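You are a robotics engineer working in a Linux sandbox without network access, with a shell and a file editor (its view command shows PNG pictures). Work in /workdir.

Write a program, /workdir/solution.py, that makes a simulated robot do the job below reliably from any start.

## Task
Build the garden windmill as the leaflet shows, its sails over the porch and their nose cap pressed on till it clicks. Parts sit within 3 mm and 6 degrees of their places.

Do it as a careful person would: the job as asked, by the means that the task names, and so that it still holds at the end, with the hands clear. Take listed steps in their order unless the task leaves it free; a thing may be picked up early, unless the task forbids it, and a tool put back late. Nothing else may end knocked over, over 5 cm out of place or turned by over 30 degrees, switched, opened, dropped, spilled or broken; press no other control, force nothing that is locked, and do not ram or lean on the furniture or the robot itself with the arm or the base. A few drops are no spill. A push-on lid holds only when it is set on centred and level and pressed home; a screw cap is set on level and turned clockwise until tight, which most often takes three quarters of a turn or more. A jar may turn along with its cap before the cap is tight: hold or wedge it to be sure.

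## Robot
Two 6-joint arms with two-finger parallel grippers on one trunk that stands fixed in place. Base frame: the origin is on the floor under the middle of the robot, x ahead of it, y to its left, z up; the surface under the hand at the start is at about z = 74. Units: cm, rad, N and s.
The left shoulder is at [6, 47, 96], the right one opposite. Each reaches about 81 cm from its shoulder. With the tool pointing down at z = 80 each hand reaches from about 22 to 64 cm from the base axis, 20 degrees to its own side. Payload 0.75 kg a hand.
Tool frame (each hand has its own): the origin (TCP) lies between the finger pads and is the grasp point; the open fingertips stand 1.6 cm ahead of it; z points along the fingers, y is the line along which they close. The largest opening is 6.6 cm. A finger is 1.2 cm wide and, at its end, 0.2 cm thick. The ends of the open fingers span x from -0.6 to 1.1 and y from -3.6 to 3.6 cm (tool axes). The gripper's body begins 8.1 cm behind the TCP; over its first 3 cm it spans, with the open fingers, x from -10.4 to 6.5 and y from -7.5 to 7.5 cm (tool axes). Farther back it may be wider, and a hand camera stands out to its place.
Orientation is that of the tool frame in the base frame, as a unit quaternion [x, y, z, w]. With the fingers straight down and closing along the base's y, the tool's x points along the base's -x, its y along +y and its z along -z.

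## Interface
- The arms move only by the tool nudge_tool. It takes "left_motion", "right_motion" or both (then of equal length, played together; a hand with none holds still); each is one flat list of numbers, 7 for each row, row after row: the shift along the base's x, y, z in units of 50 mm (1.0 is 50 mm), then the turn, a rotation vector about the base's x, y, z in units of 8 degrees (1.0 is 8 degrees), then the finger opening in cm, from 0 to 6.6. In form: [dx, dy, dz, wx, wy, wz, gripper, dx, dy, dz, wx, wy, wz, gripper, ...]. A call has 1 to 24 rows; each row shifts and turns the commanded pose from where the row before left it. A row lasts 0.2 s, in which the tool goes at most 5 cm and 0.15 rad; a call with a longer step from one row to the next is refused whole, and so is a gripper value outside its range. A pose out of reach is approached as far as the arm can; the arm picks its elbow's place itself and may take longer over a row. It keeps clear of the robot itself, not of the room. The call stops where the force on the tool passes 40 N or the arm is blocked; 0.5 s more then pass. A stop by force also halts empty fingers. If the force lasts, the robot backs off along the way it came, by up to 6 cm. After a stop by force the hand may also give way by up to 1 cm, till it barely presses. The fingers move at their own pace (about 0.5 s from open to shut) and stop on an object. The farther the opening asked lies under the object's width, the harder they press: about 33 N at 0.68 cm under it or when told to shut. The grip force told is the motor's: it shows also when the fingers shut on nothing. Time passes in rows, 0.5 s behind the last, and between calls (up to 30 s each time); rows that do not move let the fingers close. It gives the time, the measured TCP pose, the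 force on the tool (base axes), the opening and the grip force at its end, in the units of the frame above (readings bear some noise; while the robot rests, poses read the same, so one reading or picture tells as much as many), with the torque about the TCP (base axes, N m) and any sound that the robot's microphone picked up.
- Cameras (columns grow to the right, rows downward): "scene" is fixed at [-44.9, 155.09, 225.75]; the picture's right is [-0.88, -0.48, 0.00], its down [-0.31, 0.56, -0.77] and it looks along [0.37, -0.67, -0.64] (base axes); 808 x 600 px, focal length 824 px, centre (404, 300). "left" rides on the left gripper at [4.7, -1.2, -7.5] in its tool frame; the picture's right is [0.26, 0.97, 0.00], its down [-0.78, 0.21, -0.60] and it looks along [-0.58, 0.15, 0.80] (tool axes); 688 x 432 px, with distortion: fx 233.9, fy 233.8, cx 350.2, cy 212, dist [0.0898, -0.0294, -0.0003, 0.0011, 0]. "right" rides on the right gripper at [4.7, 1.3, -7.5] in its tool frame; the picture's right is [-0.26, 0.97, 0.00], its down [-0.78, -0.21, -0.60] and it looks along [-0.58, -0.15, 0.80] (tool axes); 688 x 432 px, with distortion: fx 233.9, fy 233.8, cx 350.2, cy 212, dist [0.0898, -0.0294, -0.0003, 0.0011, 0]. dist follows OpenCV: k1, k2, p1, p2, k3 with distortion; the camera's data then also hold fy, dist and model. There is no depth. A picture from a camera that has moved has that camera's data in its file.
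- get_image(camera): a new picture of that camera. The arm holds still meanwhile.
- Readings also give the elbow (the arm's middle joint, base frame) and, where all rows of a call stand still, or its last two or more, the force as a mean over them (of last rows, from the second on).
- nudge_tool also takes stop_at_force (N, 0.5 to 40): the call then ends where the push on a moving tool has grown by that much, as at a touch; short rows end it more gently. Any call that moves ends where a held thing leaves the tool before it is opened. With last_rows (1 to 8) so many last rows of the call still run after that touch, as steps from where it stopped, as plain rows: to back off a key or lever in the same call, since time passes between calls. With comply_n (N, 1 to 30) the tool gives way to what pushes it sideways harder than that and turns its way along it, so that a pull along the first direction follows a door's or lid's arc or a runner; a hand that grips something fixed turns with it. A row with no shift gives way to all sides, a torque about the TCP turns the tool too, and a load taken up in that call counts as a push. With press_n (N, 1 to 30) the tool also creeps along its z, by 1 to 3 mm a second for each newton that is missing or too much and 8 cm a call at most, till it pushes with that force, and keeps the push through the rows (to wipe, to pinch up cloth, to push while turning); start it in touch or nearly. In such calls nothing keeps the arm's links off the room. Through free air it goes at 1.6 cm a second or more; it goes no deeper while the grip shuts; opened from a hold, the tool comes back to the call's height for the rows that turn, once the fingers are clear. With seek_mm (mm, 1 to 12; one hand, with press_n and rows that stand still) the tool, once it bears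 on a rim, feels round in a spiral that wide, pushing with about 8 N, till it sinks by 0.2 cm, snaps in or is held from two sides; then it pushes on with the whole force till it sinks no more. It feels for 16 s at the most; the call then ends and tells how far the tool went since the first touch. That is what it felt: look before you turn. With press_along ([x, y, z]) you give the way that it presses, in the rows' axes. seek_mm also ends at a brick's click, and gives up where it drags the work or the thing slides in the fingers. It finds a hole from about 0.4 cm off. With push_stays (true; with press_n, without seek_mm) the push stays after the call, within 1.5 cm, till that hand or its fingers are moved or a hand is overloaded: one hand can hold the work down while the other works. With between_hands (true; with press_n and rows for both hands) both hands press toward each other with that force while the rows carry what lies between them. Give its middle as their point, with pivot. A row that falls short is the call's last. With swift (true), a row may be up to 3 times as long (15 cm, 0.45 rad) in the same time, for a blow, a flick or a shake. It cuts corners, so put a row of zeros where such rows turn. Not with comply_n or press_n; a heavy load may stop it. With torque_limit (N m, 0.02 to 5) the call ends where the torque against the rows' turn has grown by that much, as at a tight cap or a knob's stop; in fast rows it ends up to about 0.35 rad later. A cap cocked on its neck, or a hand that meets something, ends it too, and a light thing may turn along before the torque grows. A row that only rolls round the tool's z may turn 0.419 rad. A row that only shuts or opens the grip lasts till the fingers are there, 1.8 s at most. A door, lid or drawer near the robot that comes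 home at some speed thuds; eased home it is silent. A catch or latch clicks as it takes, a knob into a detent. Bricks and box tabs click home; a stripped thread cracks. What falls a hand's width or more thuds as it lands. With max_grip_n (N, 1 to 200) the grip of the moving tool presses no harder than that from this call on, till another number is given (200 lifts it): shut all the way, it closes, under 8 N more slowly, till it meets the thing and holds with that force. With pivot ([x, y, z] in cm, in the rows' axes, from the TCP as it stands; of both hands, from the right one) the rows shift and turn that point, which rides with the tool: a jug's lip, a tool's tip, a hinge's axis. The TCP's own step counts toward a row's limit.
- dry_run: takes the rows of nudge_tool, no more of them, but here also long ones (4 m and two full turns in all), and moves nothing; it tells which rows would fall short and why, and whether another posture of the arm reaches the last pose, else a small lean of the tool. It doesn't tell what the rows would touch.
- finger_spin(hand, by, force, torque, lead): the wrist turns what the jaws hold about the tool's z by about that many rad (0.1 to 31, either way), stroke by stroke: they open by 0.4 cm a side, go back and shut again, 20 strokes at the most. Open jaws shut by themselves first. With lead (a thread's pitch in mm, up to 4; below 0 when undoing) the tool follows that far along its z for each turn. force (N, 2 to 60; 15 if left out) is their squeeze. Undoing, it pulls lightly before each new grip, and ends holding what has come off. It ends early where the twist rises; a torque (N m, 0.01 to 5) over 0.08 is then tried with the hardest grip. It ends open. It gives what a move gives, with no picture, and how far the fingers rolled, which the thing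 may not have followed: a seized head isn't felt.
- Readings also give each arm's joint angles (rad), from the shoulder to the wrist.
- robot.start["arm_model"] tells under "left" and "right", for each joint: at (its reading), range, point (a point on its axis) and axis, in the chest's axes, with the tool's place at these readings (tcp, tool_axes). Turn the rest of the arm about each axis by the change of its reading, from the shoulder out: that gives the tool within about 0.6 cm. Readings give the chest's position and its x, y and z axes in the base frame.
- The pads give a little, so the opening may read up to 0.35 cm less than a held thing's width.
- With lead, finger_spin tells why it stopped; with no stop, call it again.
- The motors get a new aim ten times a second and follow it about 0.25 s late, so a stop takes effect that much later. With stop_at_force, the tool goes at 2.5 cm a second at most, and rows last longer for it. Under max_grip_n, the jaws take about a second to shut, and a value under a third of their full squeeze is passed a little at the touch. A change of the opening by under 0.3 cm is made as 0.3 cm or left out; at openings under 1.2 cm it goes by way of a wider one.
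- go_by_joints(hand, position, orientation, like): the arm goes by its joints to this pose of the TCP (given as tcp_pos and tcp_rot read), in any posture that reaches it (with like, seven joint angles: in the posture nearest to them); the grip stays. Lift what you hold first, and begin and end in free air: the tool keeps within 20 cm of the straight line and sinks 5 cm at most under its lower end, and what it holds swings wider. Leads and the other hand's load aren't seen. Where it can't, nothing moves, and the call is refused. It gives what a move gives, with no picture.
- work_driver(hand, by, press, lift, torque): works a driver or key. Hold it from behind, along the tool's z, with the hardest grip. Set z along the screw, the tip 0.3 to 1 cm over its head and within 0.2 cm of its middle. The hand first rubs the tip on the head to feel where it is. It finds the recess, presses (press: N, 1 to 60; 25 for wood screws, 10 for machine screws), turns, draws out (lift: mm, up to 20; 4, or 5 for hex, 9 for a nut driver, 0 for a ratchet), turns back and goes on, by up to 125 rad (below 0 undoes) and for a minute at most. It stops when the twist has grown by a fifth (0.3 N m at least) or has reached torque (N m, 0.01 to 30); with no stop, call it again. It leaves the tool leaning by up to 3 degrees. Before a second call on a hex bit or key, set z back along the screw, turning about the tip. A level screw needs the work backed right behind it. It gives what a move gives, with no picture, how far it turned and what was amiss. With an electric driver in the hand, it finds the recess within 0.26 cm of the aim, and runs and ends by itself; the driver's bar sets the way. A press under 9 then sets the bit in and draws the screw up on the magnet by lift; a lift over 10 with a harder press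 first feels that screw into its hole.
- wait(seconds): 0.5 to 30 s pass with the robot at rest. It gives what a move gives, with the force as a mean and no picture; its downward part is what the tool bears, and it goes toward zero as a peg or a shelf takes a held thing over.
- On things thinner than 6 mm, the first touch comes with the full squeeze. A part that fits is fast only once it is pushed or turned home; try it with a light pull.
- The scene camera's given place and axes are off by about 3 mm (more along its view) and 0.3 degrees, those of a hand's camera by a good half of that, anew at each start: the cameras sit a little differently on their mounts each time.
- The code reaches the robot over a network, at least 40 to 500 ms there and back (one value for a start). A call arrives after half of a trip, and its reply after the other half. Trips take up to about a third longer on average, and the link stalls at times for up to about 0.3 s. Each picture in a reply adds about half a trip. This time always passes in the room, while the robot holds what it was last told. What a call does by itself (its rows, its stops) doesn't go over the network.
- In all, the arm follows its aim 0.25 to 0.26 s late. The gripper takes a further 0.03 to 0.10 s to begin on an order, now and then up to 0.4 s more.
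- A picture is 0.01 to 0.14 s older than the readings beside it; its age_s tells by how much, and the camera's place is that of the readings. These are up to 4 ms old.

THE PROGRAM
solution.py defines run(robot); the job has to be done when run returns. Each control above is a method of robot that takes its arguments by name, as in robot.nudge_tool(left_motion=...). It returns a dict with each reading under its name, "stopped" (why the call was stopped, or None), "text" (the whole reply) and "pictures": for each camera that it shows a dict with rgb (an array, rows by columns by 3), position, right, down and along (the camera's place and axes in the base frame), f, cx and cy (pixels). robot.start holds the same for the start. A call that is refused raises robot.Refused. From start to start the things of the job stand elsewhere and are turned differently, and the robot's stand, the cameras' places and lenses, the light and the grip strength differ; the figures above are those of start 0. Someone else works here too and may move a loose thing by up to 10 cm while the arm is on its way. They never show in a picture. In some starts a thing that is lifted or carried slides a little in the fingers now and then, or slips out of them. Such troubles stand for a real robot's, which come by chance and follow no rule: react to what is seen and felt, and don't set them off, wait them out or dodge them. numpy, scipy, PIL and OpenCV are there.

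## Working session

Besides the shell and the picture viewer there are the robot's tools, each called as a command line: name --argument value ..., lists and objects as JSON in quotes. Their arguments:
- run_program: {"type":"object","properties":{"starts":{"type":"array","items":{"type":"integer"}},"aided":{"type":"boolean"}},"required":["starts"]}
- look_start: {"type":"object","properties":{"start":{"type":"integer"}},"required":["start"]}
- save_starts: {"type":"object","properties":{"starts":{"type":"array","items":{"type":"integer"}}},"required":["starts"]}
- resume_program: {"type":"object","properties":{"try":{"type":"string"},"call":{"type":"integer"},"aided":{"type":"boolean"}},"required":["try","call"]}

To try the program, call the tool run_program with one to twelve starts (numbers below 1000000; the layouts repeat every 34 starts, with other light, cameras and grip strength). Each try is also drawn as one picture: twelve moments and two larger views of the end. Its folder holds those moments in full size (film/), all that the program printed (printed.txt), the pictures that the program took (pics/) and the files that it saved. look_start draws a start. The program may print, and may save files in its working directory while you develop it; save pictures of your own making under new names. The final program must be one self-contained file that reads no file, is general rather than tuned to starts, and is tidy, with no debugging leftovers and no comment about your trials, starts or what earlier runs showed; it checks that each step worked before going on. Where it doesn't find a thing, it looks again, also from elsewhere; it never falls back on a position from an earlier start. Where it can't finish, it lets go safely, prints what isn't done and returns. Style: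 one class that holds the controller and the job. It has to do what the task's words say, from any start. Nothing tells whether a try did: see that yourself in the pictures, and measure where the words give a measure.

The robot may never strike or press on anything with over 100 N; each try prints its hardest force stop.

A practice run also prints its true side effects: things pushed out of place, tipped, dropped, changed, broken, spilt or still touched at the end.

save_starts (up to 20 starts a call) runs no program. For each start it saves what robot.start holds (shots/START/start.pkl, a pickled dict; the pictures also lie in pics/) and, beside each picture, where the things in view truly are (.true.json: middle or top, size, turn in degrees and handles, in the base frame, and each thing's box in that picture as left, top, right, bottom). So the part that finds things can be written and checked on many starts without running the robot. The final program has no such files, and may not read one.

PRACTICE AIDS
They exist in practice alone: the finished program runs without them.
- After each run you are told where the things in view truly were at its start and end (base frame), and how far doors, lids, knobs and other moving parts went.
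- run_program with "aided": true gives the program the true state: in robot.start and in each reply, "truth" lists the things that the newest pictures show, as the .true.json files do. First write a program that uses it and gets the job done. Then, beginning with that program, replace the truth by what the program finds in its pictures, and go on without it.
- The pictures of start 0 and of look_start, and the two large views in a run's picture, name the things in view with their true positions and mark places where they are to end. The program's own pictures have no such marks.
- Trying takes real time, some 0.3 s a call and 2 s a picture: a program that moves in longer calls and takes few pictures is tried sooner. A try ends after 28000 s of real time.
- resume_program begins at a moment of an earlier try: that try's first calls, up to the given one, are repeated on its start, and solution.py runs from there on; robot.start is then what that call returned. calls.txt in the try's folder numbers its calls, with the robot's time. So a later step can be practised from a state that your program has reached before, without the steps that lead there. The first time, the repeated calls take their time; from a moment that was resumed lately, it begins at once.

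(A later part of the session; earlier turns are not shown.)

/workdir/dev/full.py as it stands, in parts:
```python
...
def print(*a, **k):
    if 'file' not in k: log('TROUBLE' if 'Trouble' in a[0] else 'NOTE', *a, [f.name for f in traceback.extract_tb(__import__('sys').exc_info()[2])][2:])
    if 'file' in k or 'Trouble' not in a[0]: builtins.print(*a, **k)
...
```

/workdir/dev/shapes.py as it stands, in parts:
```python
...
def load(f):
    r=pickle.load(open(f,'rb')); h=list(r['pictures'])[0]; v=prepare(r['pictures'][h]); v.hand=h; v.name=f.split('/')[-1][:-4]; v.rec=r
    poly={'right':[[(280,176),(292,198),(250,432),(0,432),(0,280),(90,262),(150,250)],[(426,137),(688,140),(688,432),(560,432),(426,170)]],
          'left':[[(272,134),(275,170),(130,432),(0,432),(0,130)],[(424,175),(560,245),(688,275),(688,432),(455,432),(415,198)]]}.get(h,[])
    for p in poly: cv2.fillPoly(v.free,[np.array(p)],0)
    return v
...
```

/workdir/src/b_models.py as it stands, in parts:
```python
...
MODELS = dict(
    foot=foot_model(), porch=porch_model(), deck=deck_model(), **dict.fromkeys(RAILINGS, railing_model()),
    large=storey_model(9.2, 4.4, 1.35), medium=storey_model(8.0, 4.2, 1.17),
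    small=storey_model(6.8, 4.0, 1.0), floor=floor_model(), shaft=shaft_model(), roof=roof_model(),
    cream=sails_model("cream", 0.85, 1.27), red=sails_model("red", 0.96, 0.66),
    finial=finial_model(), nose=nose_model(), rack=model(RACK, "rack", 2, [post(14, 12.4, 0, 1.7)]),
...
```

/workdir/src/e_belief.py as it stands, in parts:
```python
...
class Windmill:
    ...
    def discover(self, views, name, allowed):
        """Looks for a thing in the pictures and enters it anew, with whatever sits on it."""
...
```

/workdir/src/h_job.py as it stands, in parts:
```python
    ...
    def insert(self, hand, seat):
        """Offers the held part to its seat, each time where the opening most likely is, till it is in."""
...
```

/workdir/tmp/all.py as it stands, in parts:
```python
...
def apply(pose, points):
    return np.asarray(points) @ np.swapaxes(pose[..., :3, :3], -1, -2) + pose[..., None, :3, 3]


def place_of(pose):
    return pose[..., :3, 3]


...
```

```bash
cd /workdir && cat src/f_motion.py src/g_plan.py
```

```text
    # ------------------------------------------------------------ moving

    def note(self, reply):
        """Takes in the readings of a reply; the TCP's place refines the rounded joint angles."""
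        for hand, arm in self.arms.items():
            joints = np.delete(reply[f"{hand}_joint angles"], 2) * JOINT_SIGNS[hand]
            tcp = place_of(joint_frames(joints)[-1])
            rest = reply[f"{hand}_tcp_pos"] - place_of(SHOULDERS[hand]) - tcp
            self.set_joints(hand, joints + np.linalg.pinv(joint_motion(joints, move(*tcp))[:3]) @ rest)
            arm.width = reply[f"{hand}_grip_width"]
            self.snapped |= arm.load == "nose" and any(sound in reply["text"] for sound in ("snap", "click"))
        return reply

    def aims(self, hand, joints, ways):
        arm = self.arms[hand]
        return aims_for(joints, ways, arm.push + (0, 0, self.parts[arm.load].model.weight if arm.load else 0, 0, 0, 0))

    def drive(self, **aims):
        """Sends the aims of one arm's joints, or of both arms', as rows."""
        tracks = {hand: np.vstack([self.arms[hand].aim, rows]) for hand, rows in aims.items()}
        cuts = np.ceil(np.max([strides(track, 4.5, 0.14) for track in tracks.values()], axis=0) + 1e-9)
        times = np.cumsum(np.r_[0, np.repeat(1 / cuts, cuts.astype(int))])
        for first in range(0, len(times) - 1, 24):
            orders = {}
            for hand, track in tracks.items():
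                track = resample(track, np.arange(len(track)), times[first:first + 25])
                shifts, turns = tool_steps(track)
                self.arms[hand].aim = track[-1]
                rows = np.c_[shifts / 5, turns / (8 * DEG), np.full(len(shifts), self.arms[hand].opening)]
                orders[f"{hand}_motion"] = rows.ravel().tolist()
            reply = self.note(self.robot.nudge_tool(**orders))
            if reply["stopped"] or any("out of reach" in key for key in reply):
                for hand in aims:
                    self.arms[hand].aim, self.arms[hand].in_step = self.arms[hand].joints, False
                raise RuntimeError(f"the move was cut short ({reply['stopped'] or 'out of reach'})")
        return reply

    def set_aim(self, hand, aim):
        """Sets the aims of the joints exactly, or by rows where the robot declines that."""
        pose, arm = SHOULDERS[hand] @ joint_frames(aim)[-1], self.arms[hand]
        try:
            reply = self.note(self.robot.go_by_joints(
                hand=hand, position=place_of(pose).tolist(), orientation=Rotation.from_matrix(pose[:3, :3]).as_quat().tolist(),
                like=np.insert(aim * JOINT_SIGNS[hand], 2, 0).tolist()))
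        except self.robot.Refused as why:
            self.trace("refused", why)
            return self.drive(**{hand: [aim]})
        arm.aim, arm.in_step = (arm.joints, False) if reply["stopped"] else (aim, True)
        if reply["stopped"]:
            raise RuntimeError(f"the move was cut short ({reply['stopped']})")
        return reply

    def set_jaws(self, hand, opening):
        arm = self.arms[hand]
        if opening != arm.opening:
            arm.opening = opening
            self.drive(**{hand: [arm.aim]})

    def posture(self, hand, tool):
        joints = self.joints_for(hand, tool)
        if np.min(joint_room(joints)) < -0.1:
            raise RuntimeError("a pose is out of reach")
        return joints

    def follow(self, hand, postures, pace):
        """Goes through these postures at so many cm a row, starting and ending gently."""
        arm = self.arms[hand]
        if not arm.in_step:
            self.set_aim(hand, self.aims(hand, arm.joints, 0))
        track = np.vstack([arm.joints, postures])
        marks = np.cumsum(np.r_[0, strides(track, pace, 0.13) + 1e-9])
        speeds = np.ones(int(marks[-1]) + 2)
        speeds[[0, -1]] = 0.5
        track = resample(track, marks, np.cumsum(np.r_[0, speeds]) * marks[-1] / speeds.sum())
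        ways = np.clip(np.diff(track, axis=0) / 0.0005, -1, 1)
        arm.parked = False
        return self.drive(**{hand: self.aims(hand, track, np.vstack([0.8 * ways[0], ways]))})

    def glide(self, hand, tool, pace=1.0):
        """Takes the tool straight to this pose."""
        start = self.tool(hand) @ PAD
        way = start @ twist(np.linspace(0, untwist(inv(start) @ tool @ PAD), 13)[1:]) @ inv(PAD)
        return self.follow(hand, self.posture(hand, way), pace)

    def edge_to(self, hand, joints, straight=False):
        """A short, exact move. To go straight after a turn of direction, it first takes up the friction."""
        start = self.arms[hand].joints
        ways = np.clip((joints - start) / 0.001, -1, 1)
        if straight:
            self.set_aim(hand, self.aims(hand, start, 0.7 * ways))
        return self.set_aim(hand, self.aims(hand, joints, ways))

    def poise(self, hand, tool, back):
        """Brings the tool exactly to a pose in free air, every joint coming from the side that `back` lies on."""
        goal = self.posture(hand, tool)
        away = self.posture(hand, shifted(tool, back)) - goal
        self.edge_to(hand, goal + np.copysign(np.maximum(np.abs(away), RUN_UP), away))
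        self.edge_to(hand, goal)

    # ------------------------------------------------------------ planning

    def obstacles(self, but=()):
        return [(part.model.bulk, self.pose_of(name)) for name, part in self.parts.items() if name not in but]

    def arm_balls(self, hand, postures, balls, told=False):
        """Centres, for each posture, and radii of the forearm's balls and of these, which ride with the tool.

        They are where they are believed to be, or where the robot's own readings tell.
        """
        arm = self.arms[hand]
        base, frames = (SHOULDERS[hand], joint_frames(postures)) if told else (arm.base, joint_frames(postures + arm.offsets))
        centres = [apply(base @ frames[j], some[:, :3]) for j, some in ((3, FOREARM_BALLS), (5, balls))]
        return np.concatenate(centres, -2), np.r_[FOREARM_BALLS[:, 3], balls[:, 3]]

    def clearance(self, hand, postures, balls, obstacles, alone=False):
        """For each posture, how near the arm comes to the obstacles, the table, the robot's base or the other arm."""
        centres, radii = self.arm_balls(hand, postures, balls)
        gap = np.min([gaps(centres, radii, obstacles), (centres[..., Z] - radii).min(1) - TABLE,
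                      gaps(*self.arm_balls(hand, postures, balls, True), [(PLATFORM, np.eye(4))])], axis=0)
        other = self.arms[OTHER[hand]]
        theirs = self.arm_balls(OTHER[hand], other.joints, np.vstack([HAND_BALLS, finger_balls(other.width)]))
        for centre, size in () if alone else zip(*theirs):
            near = length(centres[:, -1] - centre) < 35
            gap[near] = np.minimum(gap[near], (length(centres[near] - centre) - radii).min(1) - size - 0.5)
        return gap

    def body(self, hand):
        """The balls that stand for a hand and what it holds."""
        arm = self.arms[hand]
        if not arm.load:
            return hand_balls(max(arm.width, arm.opening))
        return np.vstack([hand_balls(arm.width), load_balls(self.parts[arm.load].model, self.hold(hand))])

    def hold(self, hand):
        """The pose of the held part in the tool's axes."""
        return self.arms[hand].mount @ self.parts[self.arms[hand].load].pose

    def route(self, hand, goal):
        """Postures that lead to the goal well clear of everything; ways grow from both ends till two of them meet."""
        arm = self.arms[hand]
        balls, obstacles, ends = self.body(hand), self.obstacles([arm.load]), np.array([arm.joints, goal])
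        places, least = place_of(self.tool(hand, ends)), self.clearance(hand, ends, balls, obstacles)

        def clear(start, end):
            track = np.linspace(start, end, int(strides(np.linspace(start, end, 9), 1, 0.07).sum()) + 2)
            away = np.maximum(length(place_of(self.tool(hand, track))[:, None] - places), length(track[:, None] - ends) / 0.1)
            needed = np.minimum(1.8, (least - 0.3 + away / (4 + attempt / 8)).min(1))
            return all((self.clearance(hand, track[some], balls, obstacles) > needed[some]).all()
                       for some in (np.s_[::-6], np.s_[:]))

        ways = [[end[None]] for end in ends]
        for attempt in range(600):
            ours, theirs = ways[attempt % 2], ways[1 - attempt % 2]
            way, daring = ours[self.random.integers(len(ours)) * (attempt > 8)], min(attempt // 9, 3)
            if attempt:
                tool, (rise, back, fold) = self.tool(hand, way[-1]), self.random.random(3)
                shift = UP * (16 * rise ** 2 if daring else 2.5 * attempt + 1)
                shift += daring * (self.random.normal(size=3) * (2, 2, 1) - 4 * back * tool[:3, Z])
                stop = np.clip(self.joints_for(hand, shifted(tool, shift)), JOINT_LOW, JOINT_HIGH)
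                way = np.vstack([way, stop + (PARKED - stop) * fold ** 4 * (daring > 0)])
                if not clear(*way[-2:]):
                    continue
                ours.append(way)
            for other in sorted(theirs, key=lambda other: length(other[-1] - way[-1]))[:5]:
                if clear(way[-1], other[-1]):
                    stops = np.vstack([way, other[::-1]])[::-1 if attempt % 2 else 1]
                    return resample(stops, np.arange(len(stops)), np.arange(8 * len(stops) - 7) / 8)
        raise RuntimeError("there is no clear way")

    def travel(self, hand, goal, pace=3.5):
        self.follow(hand, self.route(hand, goal), pace)

    def park(self, hand):
        if not self.arms[hand].parked:
            self.travel(hand, PARKED)
            self.arms[hand].parked = True

    def viewpoints(self, hand, point, distance):
        """Clear postures in which the hand's camera has this point just beyond the fingertips."""
        heading, pitch, roll = np.mgrid[0:360:20, -20:90:20, -150:151:75].reshape(3, -1) * DEG
        tools = spin(Z, heading) @ spin(Y, np.pi - pitch) @ spin(Z, roll)
        target = self.arms[hand].mount @ spin(X, 20 * DEG) @ move(z=distance)
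        postures = self.joints_for(hand, shifted(tools, point - place_of(tools @ target)))
        postures = postures[joint_room(postures) > 0.1]
        return postures[self.clearance(hand, postures, hand_balls(WIDEST), self.obstacles()) > 2.5]

    def vantage(self, hand, point, names, but=()):
        """The clear posture from which the hand's camera tells best where these parts are around a point, if any."""
        postures = np.vstack([self.viewpoints(hand, point, distance) for distance in (14, 19, 26)])
        cameras, other = self.camera(hand, postures), self.arms[OTHER[hand]]
        sights = place_of(cameras) - point
        centres, radii = self.arm_balls(OTHER[hand], other.joints, HAND_BALLS)
        lines = point + np.linspace(0, 1, 12)[:, None, None, None] * sights[:, None]
        usable = (length(lines - centres) > radii + 1).all((0, 2)) & (unit(sights)[:, Z] > 0.25)
        for eye in but:
            usable &= unit(sights) @ unit(eye - point) < 0.85
        best = Bag(doubt=np.inf, posture=None)
        for k in self.random.permutation(np.flatnonzero(usable))[:40]:
            view, doubt = Bag(**{**vars(self.arms[hand].view), "pose": cameras[k], "jaws": self.jaws(cameras[k])}), 0
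            for name in names:
                pose = self.pose_of(name)
                motion = visible_edges(view, self.scene_of(view, name)).motion @ adjoint(inv(pose) @ move(*point))
                doubt += np.trace(inv(0.1 * motion.T @ motion + np.diag(np.repeat([0.3, 0.05], 3) ** -2))[:3, :3])
            doubt *= 1 + 0.2 * np.abs(postures[k] - self.arms[hand].joints).max()
            if doubt < best.doubt:
                best = Bag(doubt=doubt, posture=postures[k])
        return best.posture

    def strain(self, hand, tools, out):
        """The cost of holding these tool poses and of leaving them by `out`; infinite beyond the joints' range."""
        stations = np.array([tools, shifted(tools, out), drawn_back(tools, out, STAND_OFF)])
        room = joint_room(self.joints_for(hand, stations)).min(0)
        return np.where(room > 0.02, 1.5 * np.exp(-np.abs(room) / 0.15), np.inf)

    def station(self, name, poses, out=LIFT * UP, costs=0, obstacles=None):
        """Poses at which a part may be taken or left, with the cost of each hand's grips at each."""
        thing = MODELS[name]
        tools = poses[:, None] @ np.array([grip.pose for grip in thing.grips])
        table = np.array([self.strain(hand, tools, out) for hand in HANDS]) + np.reshape(costs, (-1, 1))
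        table += [grip.cost / 2 for grip in thing.grips]
        return Bag(thing=thing, poses=poses, out=out, tools=tools, table=table, rooms={},
                   obstacles=self.obstacles(self.pile(name)) if obstacles is None else obstacles)

    def source(self, name, skew=0):
        """The station where a part lies, to be gripped askew by this angle; after failures, chance has a say in the grip."""
        station = self.station(name, self.pose_of(name) @ MODELS[name].likes @ spin(Z, skew))
        station.table += self.random.random((2, 1, len(station.thing.grips))) * 0.5 * self.failures.count(name)
        return station

    def goal(self, name, seats, costs=0):
        station = self.station(name, np.array([self.seat_pose(seat) for seat in seats]),
                               self.entry(seats[0])[:3, Z] * (seats[0].rim + 2), costs)
        station.seats = seats
        return station

    def has_room(self, station, side, number, grip):
        """Whether the open hand can come to a grip at a station and leave it; if not, that grip is struck."""
        tool, hand, thing = station.tools[number, grip], HANDS[side], station.thing
        key = hand, *tool.round(2).ravel()
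        if key not in station.rooms:
            tools = drawn_back(tool, station.out, np.array([0, 0.4, 1])[:, None] * STAND_OFF)
            station.rooms[key] = self.clearance(hand, self.joints_for(hand, tools), hand_balls(thing.grips[grip].opening),
                                                station.obstacles + [(thing.bulk, station.poses[number])], True).min() > 0.1
        if not station.rooms[key]:
            station.table[side, number, grip] = np.inf
        return station.rooms[key]

    def choose(self, *stations):
        """The first leg of the cheapest way to carry a part from station to station, or None."""
        while True:
            legs, rest = [], 0
            for here, there in list(zip(stations, stations[1:]))[::-1]:
                arriving = there.table + np.reshape(rest, (-1, 1))
                leaving = here.table + arriving.min(1, keepdims=True)
                legs, rest = [(here, there, leaving, arriving)] + legs, leaving.min((0, 2))
            if np.isinf(rest.min()):
                return None
            number, stops = rest.argmin(), []
            for here, there, leaving, arriving in legs:
                side, grip = divmod(leaving[:, number].argmin(), leaving.shape[2])
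                stops.append((here, side, number, grip))
                number = arriving[side, :, grip].argmin()
                stops.append((there, side, number, grip))
            if all(self.has_room(*stop) for stop in stops):
                (here, side, start, grip), (_, _, end, _) = stops[:2]
                return Bag(cost=rest.min(), hand=HANDS[side], grip=here.thing.grips[grip], start=start, end=end)

    def free_spots(self, name, keep_off=()):
        """The station of the places where a part may wait: its holder, or clear spots of the table."""
        if name in HOLDERS:
            slots = [SEATS[other] for other in RAILINGS if name in RAILINGS and not self.mounted(other)]
            return self.goal(name, [HOLDERS[name]] + slots)
        poses = standing(self.random.uniform((22, -55, -np.pi), (64, 55, np.pi), (2500, 3)))
        balls = load_balls(MODELS[name], np.eye(4))
        balls = balls[np.unique((balls[:, :2] / 1.5).round(), axis=0, return_index=True)[1]]
        centres = apply(poses, balls[:, :3] * (1, 1, 0))
        gap = gaps(centres, balls[:, 3], self.obstacles([name]) + [(YARD, pose) for pose in (self.pose_of("foot"), *keep_off)], 5)
        clear = np.flatnonzero((gap > 1.8) & self.on_table(centres, 2).all(1))[:300]
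        if not len(clear):
            raise RuntimeError(f"there is no room for the {name}")
        return self.goal(name, [spot_at(pose) for pose in poses[clear]],
                         2 * np.exp(-gap[clear] / 2) + 0.01 * length(place_of(poses[clear] - self.pose_of(name))))

    def backing(self, roof, obstacles):
        """For each hand, the grip with which the other one can hold the cap against it, or None."""
        plans = []
        for side in range(2):
            station = self.station("cap", roof[None], obstacles=obstacles)
            station.table[side] = np.inf
            plans.append(self.choose(station, station))
        return plans

    def toil(self, foot, sources, limit):
        """How awkward the building is with the foot at this pose; the count ends where it passes the limit."""
        poses, total = dict(foot=foot), 0
        for name in STEPS:
            poses[name] = poses[SEATS[name].on] @ SEATS[name].pose
        for name in sources:
            seat = SEATS[name]
            obstacles = self.obstacles(poses) + [(MODELS[other].bulk, poses[other]) for other in list(poses)[:STEPS.index(name) + 1]]
            goal = self.station(name, poses[name][None], (poses[name] @ seat.lead)[:3, Z] * (seat.rim + 2), 0, obstacles)
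            for side, plan in enumerate(self.backing(poses["roof"], obstacles) if name == "nose" else ()):
                goal.table[side] += plan.cost if plan else np.inf
            source = Bag(**{**vars(sources[name]), "table": sources[name].table.copy(), "rooms": {}, "obstacles": obstacles})
            direct = self.choose(source, goal)
            plan = direct or name not in ("shaft", "finial") and self.choose(goal, goal)
            total += plan.cost + (0 if direct else DETOUR) if plan else np.inf
            if total >= limit:
                break
        return total

    def site(self):
        """The best place to build: the stances that lead the foot there, and the parts that lie in its way."""
        here = stance_of(self.pose_of("foot"))
        sources = {name: self.source(name) for name in sorted(STEPS, key=lambda name: len(MODELS[name].grips))}
        names = FIXTURES + [name for name in STEPS if not self.parts[name].seat]
        outlines = [apply(self.pose_of(name), MODELS[name].bulk.points) * (1, 1, 0) for name in names]
        outlines = [some[np.unique(some.round(), axis=0, return_index=True)[1]] for some in outlines]
        first, points = np.cumsum([0] + [len(some) for some in outlines[:-1]]), np.vstack(outlines)

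        def room(stances):
            x, y, _ = np.abs(apply(inv(standing(stances)), points)).T
            return np.minimum.reduceat(np.maximum(x, y).min(1), first) - 7.5

        needed = np.minimum(room(here[None]) - 0.2, [4 if name == "finial" else 1.5 for name in names])
        best = Bag(cost=self.toil(standing(here), sources, np.inf), legs=[], way=[], blockers=[])
        moves = stance_change(here, np.mgrid[30:56:3, -16:24:3, -np.pi:np.pi:20 * DEG].reshape(3, -1).T)
        efforts = 4 + 0.1 * length(moves * (1, 1, 5))
        for effort, change in sorted(zip(efforts, moves.tolist())):
            there, options = here + change, []
            if effort + 4 > best.cost or not self.on_table(there[None], 9):
                continue
            crowding = np.minimum.reduceat(length(points[:, :2] - there[:2]), first) < 12
            for legs in ([there], [np.r_[there[:2], here[2]], there], [np.r_[here[:2], there[2]], there]):
                way = resample([here, *legs], np.linspace(0, 1, len(legs) + 1), np.linspace(0, 1, 25))
                blockers = [name for name, hit, near in zip(names, room(way) < needed, crowding)
                            if hit or near and name in STEPS[2:]]
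                if not set(blockers) & set(FIXTURES):
                    options.append(Bag(cost=effort + 0.3 * len(legs) + DETOUR * len(blockers), legs=legs,
                                       way=standing(way), blockers=blockers))
            option = min(options, key=lambda option: option.cost, default=best)
            if option.cost + 4 < best.cost:
                option.cost += self.toil(standing(there), sources, best.cost - option.cost)
                best = min(best, option, key=lambda option: option.cost)
        return best
```

```bash
cd /workdir && for f in dev/mk.sh dev/lg.sh dev/debug.py dev/full.py dev/mock.py dev/ed.py dev/det.py; do echo "=== $f"; cat $f; done
```

```text
=== dev/mk.sh
#!/bin/sh
# mk.sh [extra files]: solution.py = src + extras
cd /workdir && cat src/*.py "$@" > solution.py && python -c "import ast;ast.parse(open('/workdir/solution.py').read())"
=== dev/lg.sh
#!/bin/sh
# lg.sh RUN_START : one line per step
for r in "$@"; do echo "## $r"; awk '/=====/{if(s)print s; s=$1" "$3" "($4~/^[0-9]/?$4:"")":"} / plan /{s=s" "$(NF-3)" c"$(NF-2)" w"$(NF-1)" t"$NF" "} / hover /{s=s"h"} / lower /{s=s"."} / upset /{s=s"U"} / left .*(True|False)/{sub(/.*(True|False)/,"");s=s" "$0} /FAIL|NOTE|refused|Error|TROUBLE/{s=s"\n   "substr($0,1,150)"\n   "} END{print s}' /workdir/runs/$(echo $r | sed 's/_/_start/')/log.txt; done
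=== dev/debug.py

# ---- dev harness
import pickle, time, os, traceback
np.set_printoptions(precision=2, suppress=True, linewidth=220)
class Counted:
    def __init__(s, r, n=0): s.r, s.n, s.start, s.Refused, s.last = r, n, r.start, r.Refused, r.start
    truth = (); watch = ()
    def __getattr__(s, k):
        def f(**kw):
            s.n += 1
            out = getattr(s.r, k)(**kw)
            if k != 'get_image': s.last = out
            elif 'truth' in out: s.truth = out['truth']
            for l in out['text'].split('\n'):
                if k != 'get_image' and not l.startswith(('time', 'left_', 'right_', 'chest', 'left joints', 'right joints')): log('NOTE', l[:160])
            return out
        return f
LOG = open('log.txt', 'w'); R = None
def log(*a):
    print(R.n if R else 0, *[('%.2f' % x if isinstance(x, float) else x) for x in a], file=LOG, flush=True)
Windmill.trace = lambda s, *a: (a[0] != 'cand' or R.n > 40) and log(*a)
_look, _snap = Windmill.look, Windmill.snap
def look(w, hand, *a, **k):
    v = _look(w, hand, *a, **k); v.pose = w.camera(hand)
    pts = [(n, visible_edges(v, w.scene_of(v, n)).pixels.astype(np.float32), f.quality) for n, f in v.fits.items() if f]
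    pickle.dump(dict(pts=pts, pose=v.pose, f=v.f, centre=v.centre, light=v.light, hand=hand, arm=Bag(**{**vars(w.arms[hand]),'view':None}), free=cv2.imencode('.png', v.free)[1],
                     parts={n: w.pose_of(n) for n in w.parts}), open('v%04d.pkl' % R.n, 'wb'))
    log('  look', hand, ' '.join('%s:%d' % (n[:3] + n[8:], f.quality * 100) for n, f in v.fits.items() if f))
    for n in R.watch:
        if n in w.parts and R.truth:
            m = w.parts[n].model; c = apply(w.pose_of(n), [(m.low + m.high) / 2])[0]; t = min(R.truth, key=lambda t: length(t['centre'] - c))
            if length(t['centre'] - c) < 2.5: log('    true', t['name'][-8:], t['centre'], t['yaw'], t['tilt'], t['foot_top_z'], 'err', c - t['centre'])
    return v
def snap(w, hand):
    v = _snap(w, hand); cv2.imwrite('v%04d.jpg' % R.n, v.rgb[..., ::-1], [cv2.IMWRITE_JPEG_QUALITY, 95, cv2.IMWRITE_JPEG_SAMPLING_FACTOR, cv2.IMWRITE_JPEG_SAMPLING_FACTOR_444]); return v
Windmill.look, Windmill.snap = look, snap
_edge = Windmill.edge_to; EDGE = open('edge.txt', 'w')
def edge(w, hand, joints, *a):
    arm = w.arms[hand]; start, before = arm.joints.copy(), arm.aim.copy(); out = _edge(w, hand, joints, *a)
    print(R.n, hand, (arm.load or 'none').split()[0], traceback.extract_stack()[-2].name, *['%.5f' % x for x in np.r_[start, joints, arm.joints, before, arm.aim, R.last[hand + '_wrist_force'], R.last[hand + '_moment']]], file=EDGE, flush=True); return out
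Windmill.edge_to = edge
_drive = Windmill.drive; PUSH = open('push.txt', 'w')
def drive(w, **aims):
    try: return _drive(w, **aims)
    finally:
        for h in aims:
            a = w.arms[h]
            if a.push.any(): print(R.n, h, *['%.4f' % x for x in np.r_[a.joints, np.array(aims[h])[-1], a.push, R.last[h + '_wrist_force'], R.last[h + '_moment']]], file=PUSH, flush=True)
Windmill.drive = drive
def save(w, tag):
    d = {k: v for k, v in vars(w).items() if k != 'robot' and not callable(v)}
    d['parts'] = {n: Bag(**{**vars(p), 'model': None, 'seat': p.seat and next((('SEATS', k) for k in SEATS if SEATS[k] is p.seat), 'HOLDERS')}) for n, p in w.parts.items()}
    pickle.dump((R.n, d), open('state%04d.pkl' % R.n, 'wb')); log('=====', tag, 'cpu', round(time.process_time()))
def begin(robot, resume=None):
    global R
    R = Counted(robot)
    if not resume or 'arm_model' in robot.start and robot.start.get('time', 1) == 0: return Windmill(R)
    if isinstance(resume, list):
        def miss(f):
            arms = pickle.load(open(f, 'rb'))[1]['arms']
            if 'left_tcp_pos' in robot.start: return sum(length(place_of(SHOULDERS[h] @ joint_frames(arms[h].joints)[-1]) - robot.start[h + '_tcp_pos']) for h in HANDS)
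            return sum(length(place_of(SHOULDERS[h] @ joint_frames(arms[h].joints)[-1] @ arms[h].told_mount) - p['position']) for h, p in robot.start['pictures'].items() if h in HANDS)
        resume = min(['/workdir/runs/%s_start%s/state%04d.pkl' % (*r.split('_')[:2], int(r.split('_')[2])) for r in resume], key=miss)
    R.which = int(resume.split('_start')[1].split('/')[0])
    w = Windmill.__new__(Windmill); R.n, d = pickle.load(open(resume, 'rb')); vars(w).update(d); w.robot = R
    w.failures = getattr(w, 'failures', [])
    for a in w.arms.values(): a.push = np.resize(a.push, 6)
    for n, p in w.parts.items():
        if hasattr(p, 'seated'): p.seat = 'SEATS' if p.seated else 'HOLDERS' if p.on in FIXTURES else None; del p.seated
        p.model, p.seat = MODELS[n], p.seat and (SEATS[p.seat[1]] if isinstance(p.seat, tuple) else globals()[p.seat][n])
    return w
=== dev/full.py

_advance = Windmill.advance
def advance(w, n): save(w, n); return _advance(w, n)
Windmill.advance = advance
_place = Windmill.place_foot
def place(w): save(w, 'site'); return _place(w)
Windmill.place_foot = place
import builtins
def print(*a, **k):
    if 'file' not in k: log('TROUBLE' if 'Trouble' in a[0] else 'NOTE', *a, [f.name for f in traceback.extract_tb(__import__('sys').exc_info()[2])][2:])
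    if 'file' in k or 'Trouble' not in a[0]: builtins.print(*a, **k)
def run(robot):
    w = begin(robot)
    try: w.build()
    except Exception as e: log('FAIL', e, traceback.format_exc()[-900:])
    save(w, 'end')
=== dev/mock.py
"""mock.py LAYOUT... : runs solution.py's run() on a kinematic stand-in, no vision, no physics"""
import os; os.environ.setdefault('OPENBLAS_NUM_THREADS','1')
import sys,pickle,glob,time
L=pickle.load(open('/workdir/tmp/layouts.pkl','rb'))
def go(s):
    d='/workdir/runs/mock_start%d'%s; os.makedirs(d,exist_ok=True); os.chdir(d)
    for f in glob.glob('*'): os.remove(f)
    G={}; exec(compile(open('/workdir/solution.py').read(),'/workdir/solution.py','exec'),G); globals().update({k:v for k,v in G.items() if k not in('L','go')})
    W=G['Windmill']; start=pickle.load(open(f'/workdir/shots/{s}/start.pkl','rb')); box=Bag(grip=None,n=0)
    class Robot:
        class Refused(Exception): pass
        def __init__(r):
            r.start=start; r.q={h:np.delete(start['arm_model'][h]['at'],2)*JOINT_SIGNS[h] for h in HANDS}; r.aim=dict(r.q); r.w=dict.fromkeys(HANDS,6.6)
        def to(r,h,aim):
            r.aim[h]=aim
            for _ in range(4): q=r.q[h]; r.q[h]=np.clip(q,aim-(box.w.aims(h,q,1)-q),aim-(box.w.aims(h,q,-1)-q))
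        def reply(r):
            box.n+=1; o=dict(stopped=None,text='click' if length(box.w.arms['left'].push[:3])>15 else 'time')
            for h in HANDS: o.update({h+'_joint angles':np.insert(r.q[h]*JOINT_SIGNS[h],2,0),h+'_tcp_pos':place_of(SHOULDERS[h]@joint_frames(r.q[h])[-1]),h+'_grip_width':r.w[h],h+'_wrist_force':[0]*3,h+'_moment':[0]*3})
            return o
        def nudge_tool(r,**k):
            for h in HANDS:
                rows=np.reshape(k.get(h+'_motion',[]),(-1,7)); assert len(rows)<=24
                for row in rows:
                    assert length(row[:3])<=1 and length(row[3:6])*8*DEG<=.15 and 0<=row[6]<=6.6,row
                    p=joint_frames(r.aim[h])[-1]; p[:3,3]+=row[:3]*5; p[:3,:3]=Rotation.from_rotvec(row[3:6]*8*DEG).as_matrix()@p[:3,:3]
                    r.to(h,solve_joints(p)); r.w[h]=row[6] or (r.w[h] if box.w.arms[h].load else box.grip.width-.1)
            return r.reply()
        def go_by_joints(r,hand,like,**k): r.to(hand,np.delete(like,2)*JOINT_SIGNS[hand]); return r.reply()
        def wait(r,**k): return r.reply()
    def take_stock(w):
        box.w=w; P,w.outline=L[s]
        for n,(p,on) in P.items(): w.enter(n,p,[.05]*3+[.005]*3); w.parts[n].on=on
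        if 'nose' not in P: w.enter('nose',upright(30,-30,TABLE,0),[.05]*6)
        for n in RAILINGS+['shaft']: w.parts[n].seat=HOLDERS[n]
        for h in HANDS: w.arms[h].view=develop(start['pictures'][h]); w.arms[h].view.hand=h
    def look(w,hand,**k): box.n+=1; G['R'].n+=1; return Bag(found=list(w.parts),fits={})
    reach=W.reach_for
    def reach_for(w,name,hand,grip,*a): box.grip=grip; return reach(w,name,hand,grip,*a)
    W.take_stock,W.look,W.reach_for=take_stock,look,reach_for
    import io,contextlib
    t=time.time()
    with contextlib.redirect_stdout(io.StringIO()): G['run'](Robot())
    pass; text=open('log.txt').read()
    print(s,'calls',box.n,'%.0fs'%(time.time()-t),'carries',text.count(' plan '),'slides',text.count(' slide '),'missing',[n for n in STEPS if not box.w.mounted(n)][-4:],[l[:170] for l in text.split('\n') if 'FAIL' in l or 'TROUBLE' in l or 'Error' in l][:2],text.count('TROUBLE'),flush=True)
for s in sys.argv[1:]: go(int(s))
=== dev/ed.py
import re
def sub(f,old,new,count=1):
    p='/workdir/src/'+f+'.py' if '/' not in f else f; s=open(p).read()
    assert old in s, (f,old[:70])
    open(p,'w').write(s.replace(old,new) if count==0 else s.replace(old,new,count))
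def put(f,new,after=None):
    """replace (or insert after `after`) each def in `new`"""
    p='/workdir/src/'+f+'.py'; s=open(p).read()
    ind=re.match(r'\n*( *)',new).group(1)
    def span(name):
        m=re.search(r'^(%s@\w+\n)?%sdef %s\(.*?(?=^%s\S|^\S|\Z)'%(ind,ind,name,ind),s,re.S|re.M)
        return m and m.span()
    for m in re.finditer(r'^(?:%s@\w+\n)?%sdef (\w+)\(.*?(?=^%s\S|\Z)'%(ind,ind,ind),new,re.S|re.M):
        name=m.group(1); body=m.group(0).rstrip()+('\n\n' if ind else '\n\n\n'); sp=span(name)
        if sp: s=s[:sp[0]]+body+s[sp[1]:]
        else:
            e=span(after)[1] if after else len(s); s=s[:e]+body+s[e:]
        after=name
    open(p,'w').write(s)
def drop(f,name,ind='    '):
    p='/workdir/src/'+f+'.py'; s=open(p).read()
    m=re.search(r'^(%s@\w+\n)?%sdef %s\(.*?(?=^%s\S|^\S|\Z)'%(ind,ind,name,ind),s,re.S|re.M)
    open(p,'w').write(s[:m.start()]+s[m.end():])
=== dev/det.py
from lib import *
from multiprocessing import Pool
args=[a for a in sys.argv[1:] if a.isdigit()]; show=[a for a in sys.argv[1:] if not a.isdigit()]
def one(s):
    t=time.time(); r=Fake(s); w=Windmill(r); views=[w.snap(h) for i in range(6) for h in HANDS]; M={}; C={}
    def trace(*a):
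        if a[0]=='cand': C.setdefault(a[1].split()[-1],[]).append(np.hstack(a[2:]))
        if a[1].split()[-1] in show: print('  ',s,a[1],np.hstack(a[2:]))
    w.trace=trace
    w.anchor_cameras(views); bad=[]
    for n in SEARCH_ORDER:
        f=w.discover(views,n,w.on_table)
        if not f: bad.append('no '+n)
        else:
            M[n]=(f.merit,f.score,f.quality,s)
            o=[(c[4]+.5*c[3],c[3],c[4],s) for c in C[n] if length(c[:2]-place_of(f.pose)[:2])>4]
            if o: M['false '+n]=max(o)
    w.learn_from(views,[n for n in w.parts if n!='leaflet'])
    for n,k in LOOKALIKES.items():
        if n in w.parts: M['flip '+n]=(w.face_right_way(views,n,k),0,0,s)
    for n,p in r.truth.items():
        if n in w.parts:
            d=place_of(w.pose_of(n))-place_of(p); a=wrap(yaw_of(w.pose_of(n))-yaw_of(p),2*np.pi/MODELS[n].turns)/DEG
            if length(d)>1.9 or (abs(a)>4 and MODELS[n].turns<9): bad.append(f'{n} {d.round(1)} {a:.0f}')
    if 'finial' in w.parts and w.pose_of('finial')[Z,Z]<.5: bad.append('lying')
    if bad: print(s,round(time.time()-t,1),bad,flush=True)
    return s,({n:(w.pose_of(n),w.parts[n].on) for n in w.parts},w.outline),M,[overlay(w,views[k],1,label=str(s))[:340] for k in (2,3,9)] if args else []
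res=Pool(2).map(one,list(map(int,args)) or range(34),1)
if not args:
    pickle.dump({r[0]:r[1] for r in res},open('/workdir/tmp/layouts.pkl','wb'))
    for n in SEARCH_ORDER:
        m=np.array(sorted(r[2][n] for r in res if n in r[2])); f=np.array(sorted(r[2].get('false '+n,(0,0,0,0)) for r in res))
        print('%-8s'%n,np.median(m,0)[:3],'worst',*m[:2],'false',*f[-2:])
    for n in LOOKALIKES: print(n,[(round(x[0]),x[3]) for x in sorted(r[2]['flip '+n] for r in res if 'flip '+n in r[2])[:3]],end=' ')
else: sheet(sum([r[3] for r in res],[]),3,(660,330))
```

```bash
cd /workdir && for f in dev/lib.py dev/show.py; do echo "=== $f"; cat $f; done; ls tmp | head -50; ls runs | tail -20; df -h /workdir | tail -1
```

```text
=== dev/lib.py
import os
os.environ.setdefault('OPENBLAS_NUM_THREADS','1')
import glob,pickle,time,sys,json
exec(compile(''.join(open(f).read() for f in sorted(glob.glob('/workdir/src/*.py'))),'/workdir/tmp/all.py','exec'))
open('/workdir/tmp/all.py','w').write(''.join(open(f).read() for f in sorted(glob.glob('/workdir/src/*.py'))))
np.set_printoptions(precision=2,suppress=True,linewidth=200)
def sdir(s): return glob.glob(f'/workdir/runs/01[567]_start{s}')[0]
def sheet(ims,cols,size,name='/workdir/tmp/a.png'):
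    out=[]
    for im in ims:
        s=min(size[0]/im.shape[1],size[1]/im.shape[0]); im=cv2.resize(im,None,fx=s,fy=s,interpolation=cv2.INTER_AREA)
        out.append(cv2.copyMakeBorder(im,0,max(0,size[1]-im.shape[0]),0,max(0,size[0]-im.shape[1]),0)[:size[1],:size[0]])
    while len(out)%cols: out.append(np.zeros_like(out[0]))
    cv2.imwrite(name,np.vstack([np.hstack(out[i:i+cols]) for i in range(0,len(out),cols)]))
def draw(rgb,pts,box=None,scale=2,label=''):
    """pts: list of (pixels, weights)"""
    if box is None: box=np.array([0,0,rgb.shape[1],rgb.shape[0]])
    box=np.array(box)
    im=cv2.resize(rgb[box[1]:box[3],box[0]:box[2],::-1],None,fx=scale,fy=scale,interpolation=cv2.INTER_CUBIC)
    for uv,w in pts:
        for i,p in enumerate((uv-box[:2]+.5)*scale-.5):
            cv2.circle(im,tuple(int(round(v*16)) for v in p),16,(255,255,0) if w is None or w[i]>0.25 else (255,0,255),-1,cv2.LINE_AA,4)
    cv2.putText(im,label,(4,18),0,.6,(0,255,0),2)
    return im
TRUE={'windmill foot':'foot','porch':'porch','stage deck':'deck','white railing':'railing','large thatched storey':'large','medium thatched storey':'medium','small thatched storey':'small','green cap floor':'floor','windshaft':'shaft','cap roof':'roof','cream sail pair':'cream','red sail pair':'red','red finial':'finial','yellow nose cap':'nose','nose cap':'nose'}
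class Fake:
    def __init__(s,n):
        s.start=pickle.load(open(f'/workdir/shots/{n}/start.pkl','rb')); s.k={'left':0,'right':0}; s.n=n; s.truth={}
    def get_image(s,camera):
        r=pickle.load(open(f'{sdir(s.n)}/{camera}{s.k[camera]}.pkl','rb')); s.k[camera]+=1
        for t in r['truth']:
            s.truth[TRUE.get(t['name'],t['name'])]=upright(*t['centre'][:2],t['foot_top_z'][0],t['yaw']*DEG)
            if t['name'] not in TRUE: s.other=t
        return r
def overlay(w,v,scale=2,box=None,label='',names=None):
    pts=[]; v.pose=w.camera(v.hand,v.joints)
    for n in names or w.parts:
        e=visible_edges(v,w.scene_of(v,n))
        if len(e.pixels)>3: pts.append((e.pixels,edge_strength(v,e,1).max(1)))
    return draw(v.rgb,pts,box,scale,label)
def state(run,call=None):
    d='/workdir/runs/'+run.replace('_','_start'); f=d+'/state%04d.pkl'%call if call else sorted(glob.glob(d+'/state*.pkl'))[-1]
    w=Windmill.__new__(Windmill); n,d=pickle.load(open(f,'rb')); vars(w).update(d)
    w.failures = getattr(w, 'failures', [])
    for a in w.arms.values(): a.push = np.resize(a.push, 6)
    for n, p in w.parts.items():
        if hasattr(p, 'seated'): p.seat = 'SEATS' if p.seated else 'HOLDERS' if p.on in FIXTURES else None; del p.seated
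        p.model, p.seat = MODELS[n], p.seat and (SEATS[p.seat[1]] if isinstance(p.seat, tuple) else globals()[p.seat][n])
    return w
def why(w,st,show=10):
    names=[next((n for n,m in MODELS.items() if m.bulk is o[0]),'?') for o in st.obstacles]
    for i in np.argsort(st.table.ravel())[:show]:
        h,k,g=np.unravel_index(i,st.table.shape); G=st.thing.grips[g]; hand=HANDS[h]
        if np.isinf(st.table[h,k,g]): break
        Q=w.joints_for(hand,drawn_back(st.tools[k,g],st.out,np.array([0,.4,1])[:,None]*STAND_OFF))
        c={n:w.clearance(hand,Q,hand_balls(G.opening),o,True).min() for n,o in [('-',[]),('self',[(st.thing.bulk,st.poses[k])])]+[(n,[o]) for n,o in zip(names,st.obstacles)]}
        n=min(c,key=c.get); print(hand,k,'w',G.width,'tilt',round(np.arcsin(G.pose[Z,X])/DEG),'cost %.2f'%st.table[h,k,g],n,round(c[n],2),Q[0])
=== dev/show.py
import cv2,numpy as np,pickle,sys,glob,os
# show.py run cols scale crop|- calls...   (call with suffix r = raw)
run,cols,sc,crop=sys.argv[1],int(sys.argv[2]),float(sys.argv[3]),sys.argv[4]
box=np.array([0,0,688,432] if crop=='-' else [190,40,510,300] if crop=='c' else list(map(int,crop.split(','))))
ims=[]
for a in sys.argv[5:]:
    if '_' in a: run=a; continue
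    f='/workdir/runs/%s/v%04d'%(run.replace('_','_start'),int(a.rstrip('r')))
    im=cv2.resize(cv2.imread(f+'.jpg')[box[1]:box[3],box[0]:box[2]],None,fx=sc,fy=sc,interpolation=cv2.INTER_CUBIC if sc>1 else cv2.INTER_AREA)
    if os.path.exists(f+'.pkl') and a[-1]!='r':
        for n,uv,q in pickle.load(open(f+'.pkl','rb'))['pts']:
            for p in (uv-box[:2]+.5)*sc-.5: cv2.circle(im,tuple(int(round(v*16)) for v in p),10 if sc<1.5 else 14,(255,255,0) if q>.22 else (255,0,255),-1,cv2.LINE_AA,4)
    cv2.putText(im,run[4:]+':'+a,(3,16),0,.6,(0,255,0),2); ims.append(im)
while len(ims)%cols: ims.append(ims[0]*0)
cv2.imwrite('/workdir/tmp/a.png',np.vstack([np.hstack(ims[i:i+cols]) for i in range(0,len(ims),cols)]))
a.png
all.py
all0.png
all12.png
all24.png
b.png
ba.pkl
basd.pkl
cal.pkl
crops.py
d_vision.bak
det.txt
e.py
exp.py
fit_deck.pkl
fit_floor.pkl
fit_foot.pkl
fit_large.pkl
fit_medium.pkl
fit_porch.pkl
fit_rack.pkl
fit_red.pkl
fit_roof.pkl
fit_small.pkl
fit_white.pkl
kerr_left.pkl
kerr_right.pkl
kin.py
lay.py
layouts.pkl
o0
o1
p.py
r1.py
r2.py
r3.py
r4.py
r5.py
r6.py
r7.py
s0.png
src_029
u.py
032_start33
033_start33
034_start14
034_start16
034_start19
034_start23
034_start25
034_start7
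035_start14
035_start16
035_start19
035_start23
035_start25
035_start7
mock_start14
mock_start16
mock_start19
mock_start23
mock_start25
mock_start7
/dev/vda        252G  6.5G   75G   8% /
```

```bash
cd /workdir/dev && cat tmp/det.txt 2>/dev/null | head -5; cat ../tmp/det.txt | head -60; python - <<'E'
import re
s=open('/workdir/dev/det.py').read()
s=s.replace("""        if a[0]=='cand': C.setdefault(a[1].split()[-1],[]).append(np.hstack(a[2:]))
        if a[1].split()[-1] in show: print('  ',s,a[1],np.hstack(a[2:]))""","""        if a[0]=='cand':
            C.setdefault(cur[0],[]).append(np.hstack(a[2:]))
            if cur[0] in show: print('  ',s,cur[0],np.hstack(a[2:]))""").replace("M={}; C={}","M={}; C={}; cur=['foot']").replace("        f=w.discover(","        cur[0]=n; f=w.discover(")
open('/workdir/dev/det.py','w').write(s)
E
python det.py 10 23 6 block nose roof
```

```text
10 6.7 ['no block']
18 7.2 ['porch [ 0.2 -0.3  0. ] -180']
23 6.8 ['no nose']
22 7.4 ['porch [ 0.8 -0.5 -0. ] -58']
28 6.9 ['lying']
red      [0.7  0.36 0.53] worst [ 0.6   0.29  0.45 33.  ] [ 0.62  0.33  0.46 25.  ] false [ 0.33  0.01  0.32 13.  ] [0.34 0.03 0.32 8.  ]
leaflet  [0.98 0.44 0.78] worst [ 0.63  0.31  0.48 28.  ] [ 0.7   0.45  0.48 26.  ] false [ 1.11  0.56  0.83 31.  ] [ 1.12  0.6   0.82 15.  ]
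deck     [0.56 0.31 0.41] worst [0.41 0.23 0.3  7.  ] [0.47 0.24 0.35 9.  ] false [ 0.1  -0.03  0.11  1.  ] [0.17 0.   0.17 9.  ]
rack     [0.72 0.38 0.53] worst [0.56 0.29 0.42 0.  ] [ 0.57  0.21  0.47 24.  ] false [0.13 0.07 0.09 3.  ] [ 0.27  0.08  0.23 32.  ]
cream    [0.82 0.38 0.64] worst [ 0.75  0.35  0.57 25.  ] [ 0.77  0.3   0.62 10.  ] false [ 0.33  0.08  0.29 23.  ] [0.4  0.18 0.3  6.  ]
floor    [0.63 0.23 0.52] worst [ 0.54  0.17  0.45 25.  ] [0.54 0.12 0.49 6.  ] false [0.17 0.08 0.13 9.  ] [ 0.18  0.04  0.16 33.  ]
large    [0.73 0.24 0.61] worst [ 0.6  0.2  0.5 12. ] [ 0.63  0.24  0.51 25.  ] false [0.39 0.23 0.28 5.  ] [ 0.41  0.17  0.32 33.  ]
medium   [0.74 0.25 0.62] worst [0.62 0.17 0.54 7.  ] [0.65 0.21 0.55 0.  ] false [0.41 0.19 0.32 3.  ] [0.43 0.22 0.31 5.  ]
small    [0.74 0.26 0.59] worst [0.62 0.22 0.51 0.  ] [ 0.63  0.23  0.51 24.  ] false [0.22 0.13 0.16 5.  ] [ 0.29  0.29  0.14 16.  ]
roof     [0.77 0.45 0.54] worst [0.14 0.19 0.04 6.  ] [ 0.61  0.36  0.43 27.  ] false [0.29 0.34 0.12 4.  ] [ 0.33  0.27  0.19 31.  ]
block    [0.56 0.22 0.46] worst [0.46 0.18 0.37 6.  ] [ 0.46  0.18  0.38 23.  ] false [0.15 0.01 0.15 7.  ] [ 0.23  0.1   0.18 11.  ]
porch    [0.61 0.29 0.48] worst [ 0.3   0.25  0.18 22.  ] [0.34 0.13 0.27 0.  ] false [ 0.24  0.13  0.18 31.  ] [ 0.27  0.    0.27 15.  ]
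finial   [0.58 0.33 0.42] worst [0.38 0.2  0.28 3.  ] [0.39 0.14 0.31 6.  ] false [ 0.19 -0.06  0.22 31.  ] [ 0.23 -0.06  0.26 24.  ]
nose     [0.62 0.32 0.47] worst [ 0.32 -0.03  0.34  0.  ] [ 0.46  0.17  0.38 29.  ] false [0.09 0.   0.09 7.  ] [ 0.12  0.01  0.12 21.  ]
foot [(31, 3), (58, 1), (71, 8)] deck [(161, 8), (162, 4), (183, 22)] porch [(1, 18), (2, 22), (5, 0)] floor [(172, 11), (228, 3), (230, 6)] roof [(1, 4), (1, 27), (2, 5)] large [(133, 22), (135, 13), (140, 14)] medium [(125, 2), (134, 1), (144, 3)] small [(111, 17), (114, 27), (119, 9)]    10 roof [ 25.65 -31.44  46.79   0.42   0.53   1.  ]
   10 roof [ 22.35  27.15 144.41   0.1    0.05   1.  ]
   10 nose [ 55.55 -11.97  25.33   0.39   0.54   1.  ]
   10 nose [ 26.41 -53.42 -18.22  -0.06   0.09   1.  ]
   10 nose [ 26.23 -53.29 -66.36  -0.06   0.11   1.  ]
10 8.5 ['no block']
   23 roof [ 32.37 -31.03  92.97   0.54   0.52   1.  ]
   23 roof [ 32.34 -31.08 -93.41   0.39   0.42   1.  ]
   23 roof [ 32.4  -30.99  90.16   0.56   0.51   1.  ]
   23 roof [ 32.42 -30.98  92.15   0.47   0.53   1.  ]
   23 block [ 30.63 -40.04 -75.69   0.18   0.38   1.  ]
   23 block [ 28.32 -18.29 114.62  -0.08   0.04   1.  ]
   23 block [  42.54   -4.5  -131.23    0.      0.02    1.  ]
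   23 block [ 34.43 -29.39  57.37  -0.03   0.04   1.  ]
23 8.5 ['no nose']
   6 roof [ 21.69 -10.61 138.11   0.19   0.04   1.  ]
   6 roof [ 21.71 -10.76 136.89   0.12   0.03   1.  ]
   6 block [ 30.48 -44.01 -95.71   0.18   0.37   1.  ]
   6 block [22.75  5.4  65.04  0.05  0.11  1.  ]
   6 nose [39.72 -0.17 32.87  0.21  0.43  1.  ]
```

```bash
cd /workdir/dev && cat > /tmp/o.py <<'E'
import sys; sys.path.insert(0,'/workdir/dev')
from lib import *
L=pickle.load(open('/workdir/tmp/layouts.pkl','rb'))
import scipy.spatial as sp
for s in range(34):
    P,o=L[s]
    hs=sp.HalfspaceIntersection(o,np.array([40.,0])).intersections
    d={n:-(apply(p,[MODELS[n].middle])[0,:2]@o[:,:2].T+o[:,2]).max() for n,(p,on) in P.items() if n!='leaflet'}
    n=min(d,key=d.get)
    print(s,hs.min(0),hs.max(0),n,round(d[n],1),place_of(P[n][0])[:2])
E
python /tmp/o.py
```

```text
0 [ 19. -68.] [87. 84.] railing 7 7.0 [28.86 11.98]
1 [ 19. -73.] [87. 74.] railing 1 3.6 [27.    7.61]
2 [ 19. -69.] [87. 76.] railing 1 3.3 [24.49 16.87]
3 [ 18. -85.] [87. 84.] block 10.2 [ 33.24 -55.18]
4 [ 20. -74.] [87. 70.] nose 4.1 [ 24.09 -30.21]
5 [ 18. -67.] [87. 77.] small 5.0 [23.16 34.11]
6 [ 17. -83.] [87. 84.] roof 4.5 [22.94 -9.88]
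7 [ 19. -65.] [87. 73.] railing 2 3.0 [22.13 23.91]
8 [ 18. -64.] [87. 72.] block 10.4 [ 39.6  -39.84]
9 [ 19. -68.] [87. 77.] railing 8 3.5 [22.65 20.94]
10 [ 20. -84.] [87. 84.] roof 5.0 [ 25.6  -31.61]
11 [ 20. -85.] [87. 84.] block 8.3 [ 30.77 -53.59]
12 [ 19. -71.] [87. 73.] railing 7 4.5 [25.64 15.25]
13 [ 19. -75.] [87. 67.] railing 8 5.9 [29.63 21.11]
14 [ 21. -70.] [87. 65.] railing 2 6.5 [36.35 13.72]
15 [ 20. -70.] [87. 70.] railing 7 5.6 [29.01 21.64]
16 [ 20. -82.] [87. 84.] block 8.2 [ 31.64 -44.23]
17 [ 22. -76.] [87. 73.] roof 7.4 [ 30.75 -33.05]
18 [ 19. -75.] [87. 70.] finial 4.8 [ 31.05 -11.73]
19 [ 19. -61.] [87. 84.] railing 8 2.8 [22.35 29.32]
20 [ 20. -68.] [87. 72.] railing 8 1.2 [21.53 21.72]
21 [ 18. -75.] [87. 65.] railing 7 5.6 [24.94  6.75]
22 [ 21. -85.] [87. 84.] block 8.6 [ 32.03 -46.86]
23 [ 19. -67.] [87. 70.] porch 1.6 [ 21.73 -25.93]
24 [ 19. -85.] [87. 60.] railing 2 5.6 [28.95 -5.89]
25 [ 20. -76.] [87. 67.] finial 3.8 [ 38.66 -41.99]
26 [ 20. -69.] [87. 74.] railing 8 4.3 [29.2  17.61]
27 [ 23. -72.] [87. 84.] railing 8 4.3 [29.34 18.74]
28 [ 21. -73.] [87. 70.] nose 2.5 [ 24.5  -27.31]
29 [ 27. -80.] [87. 56.] porch 3.9 [30.98 -9.65]
30 [ 18. -85.] [87. 84.] roof 3.4 [ 22.29 -33.58]
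31 [ 17. -74.] [87. 74.] floor 10.1 [ 30.69 -20.77]
32 [ 18. -66.] [87. 76.] railing 1 2.8 [23.11 24.73]
33 [ 21. -72.] [87. 72.] railing 7 2.2 [24.07 11.43]
```

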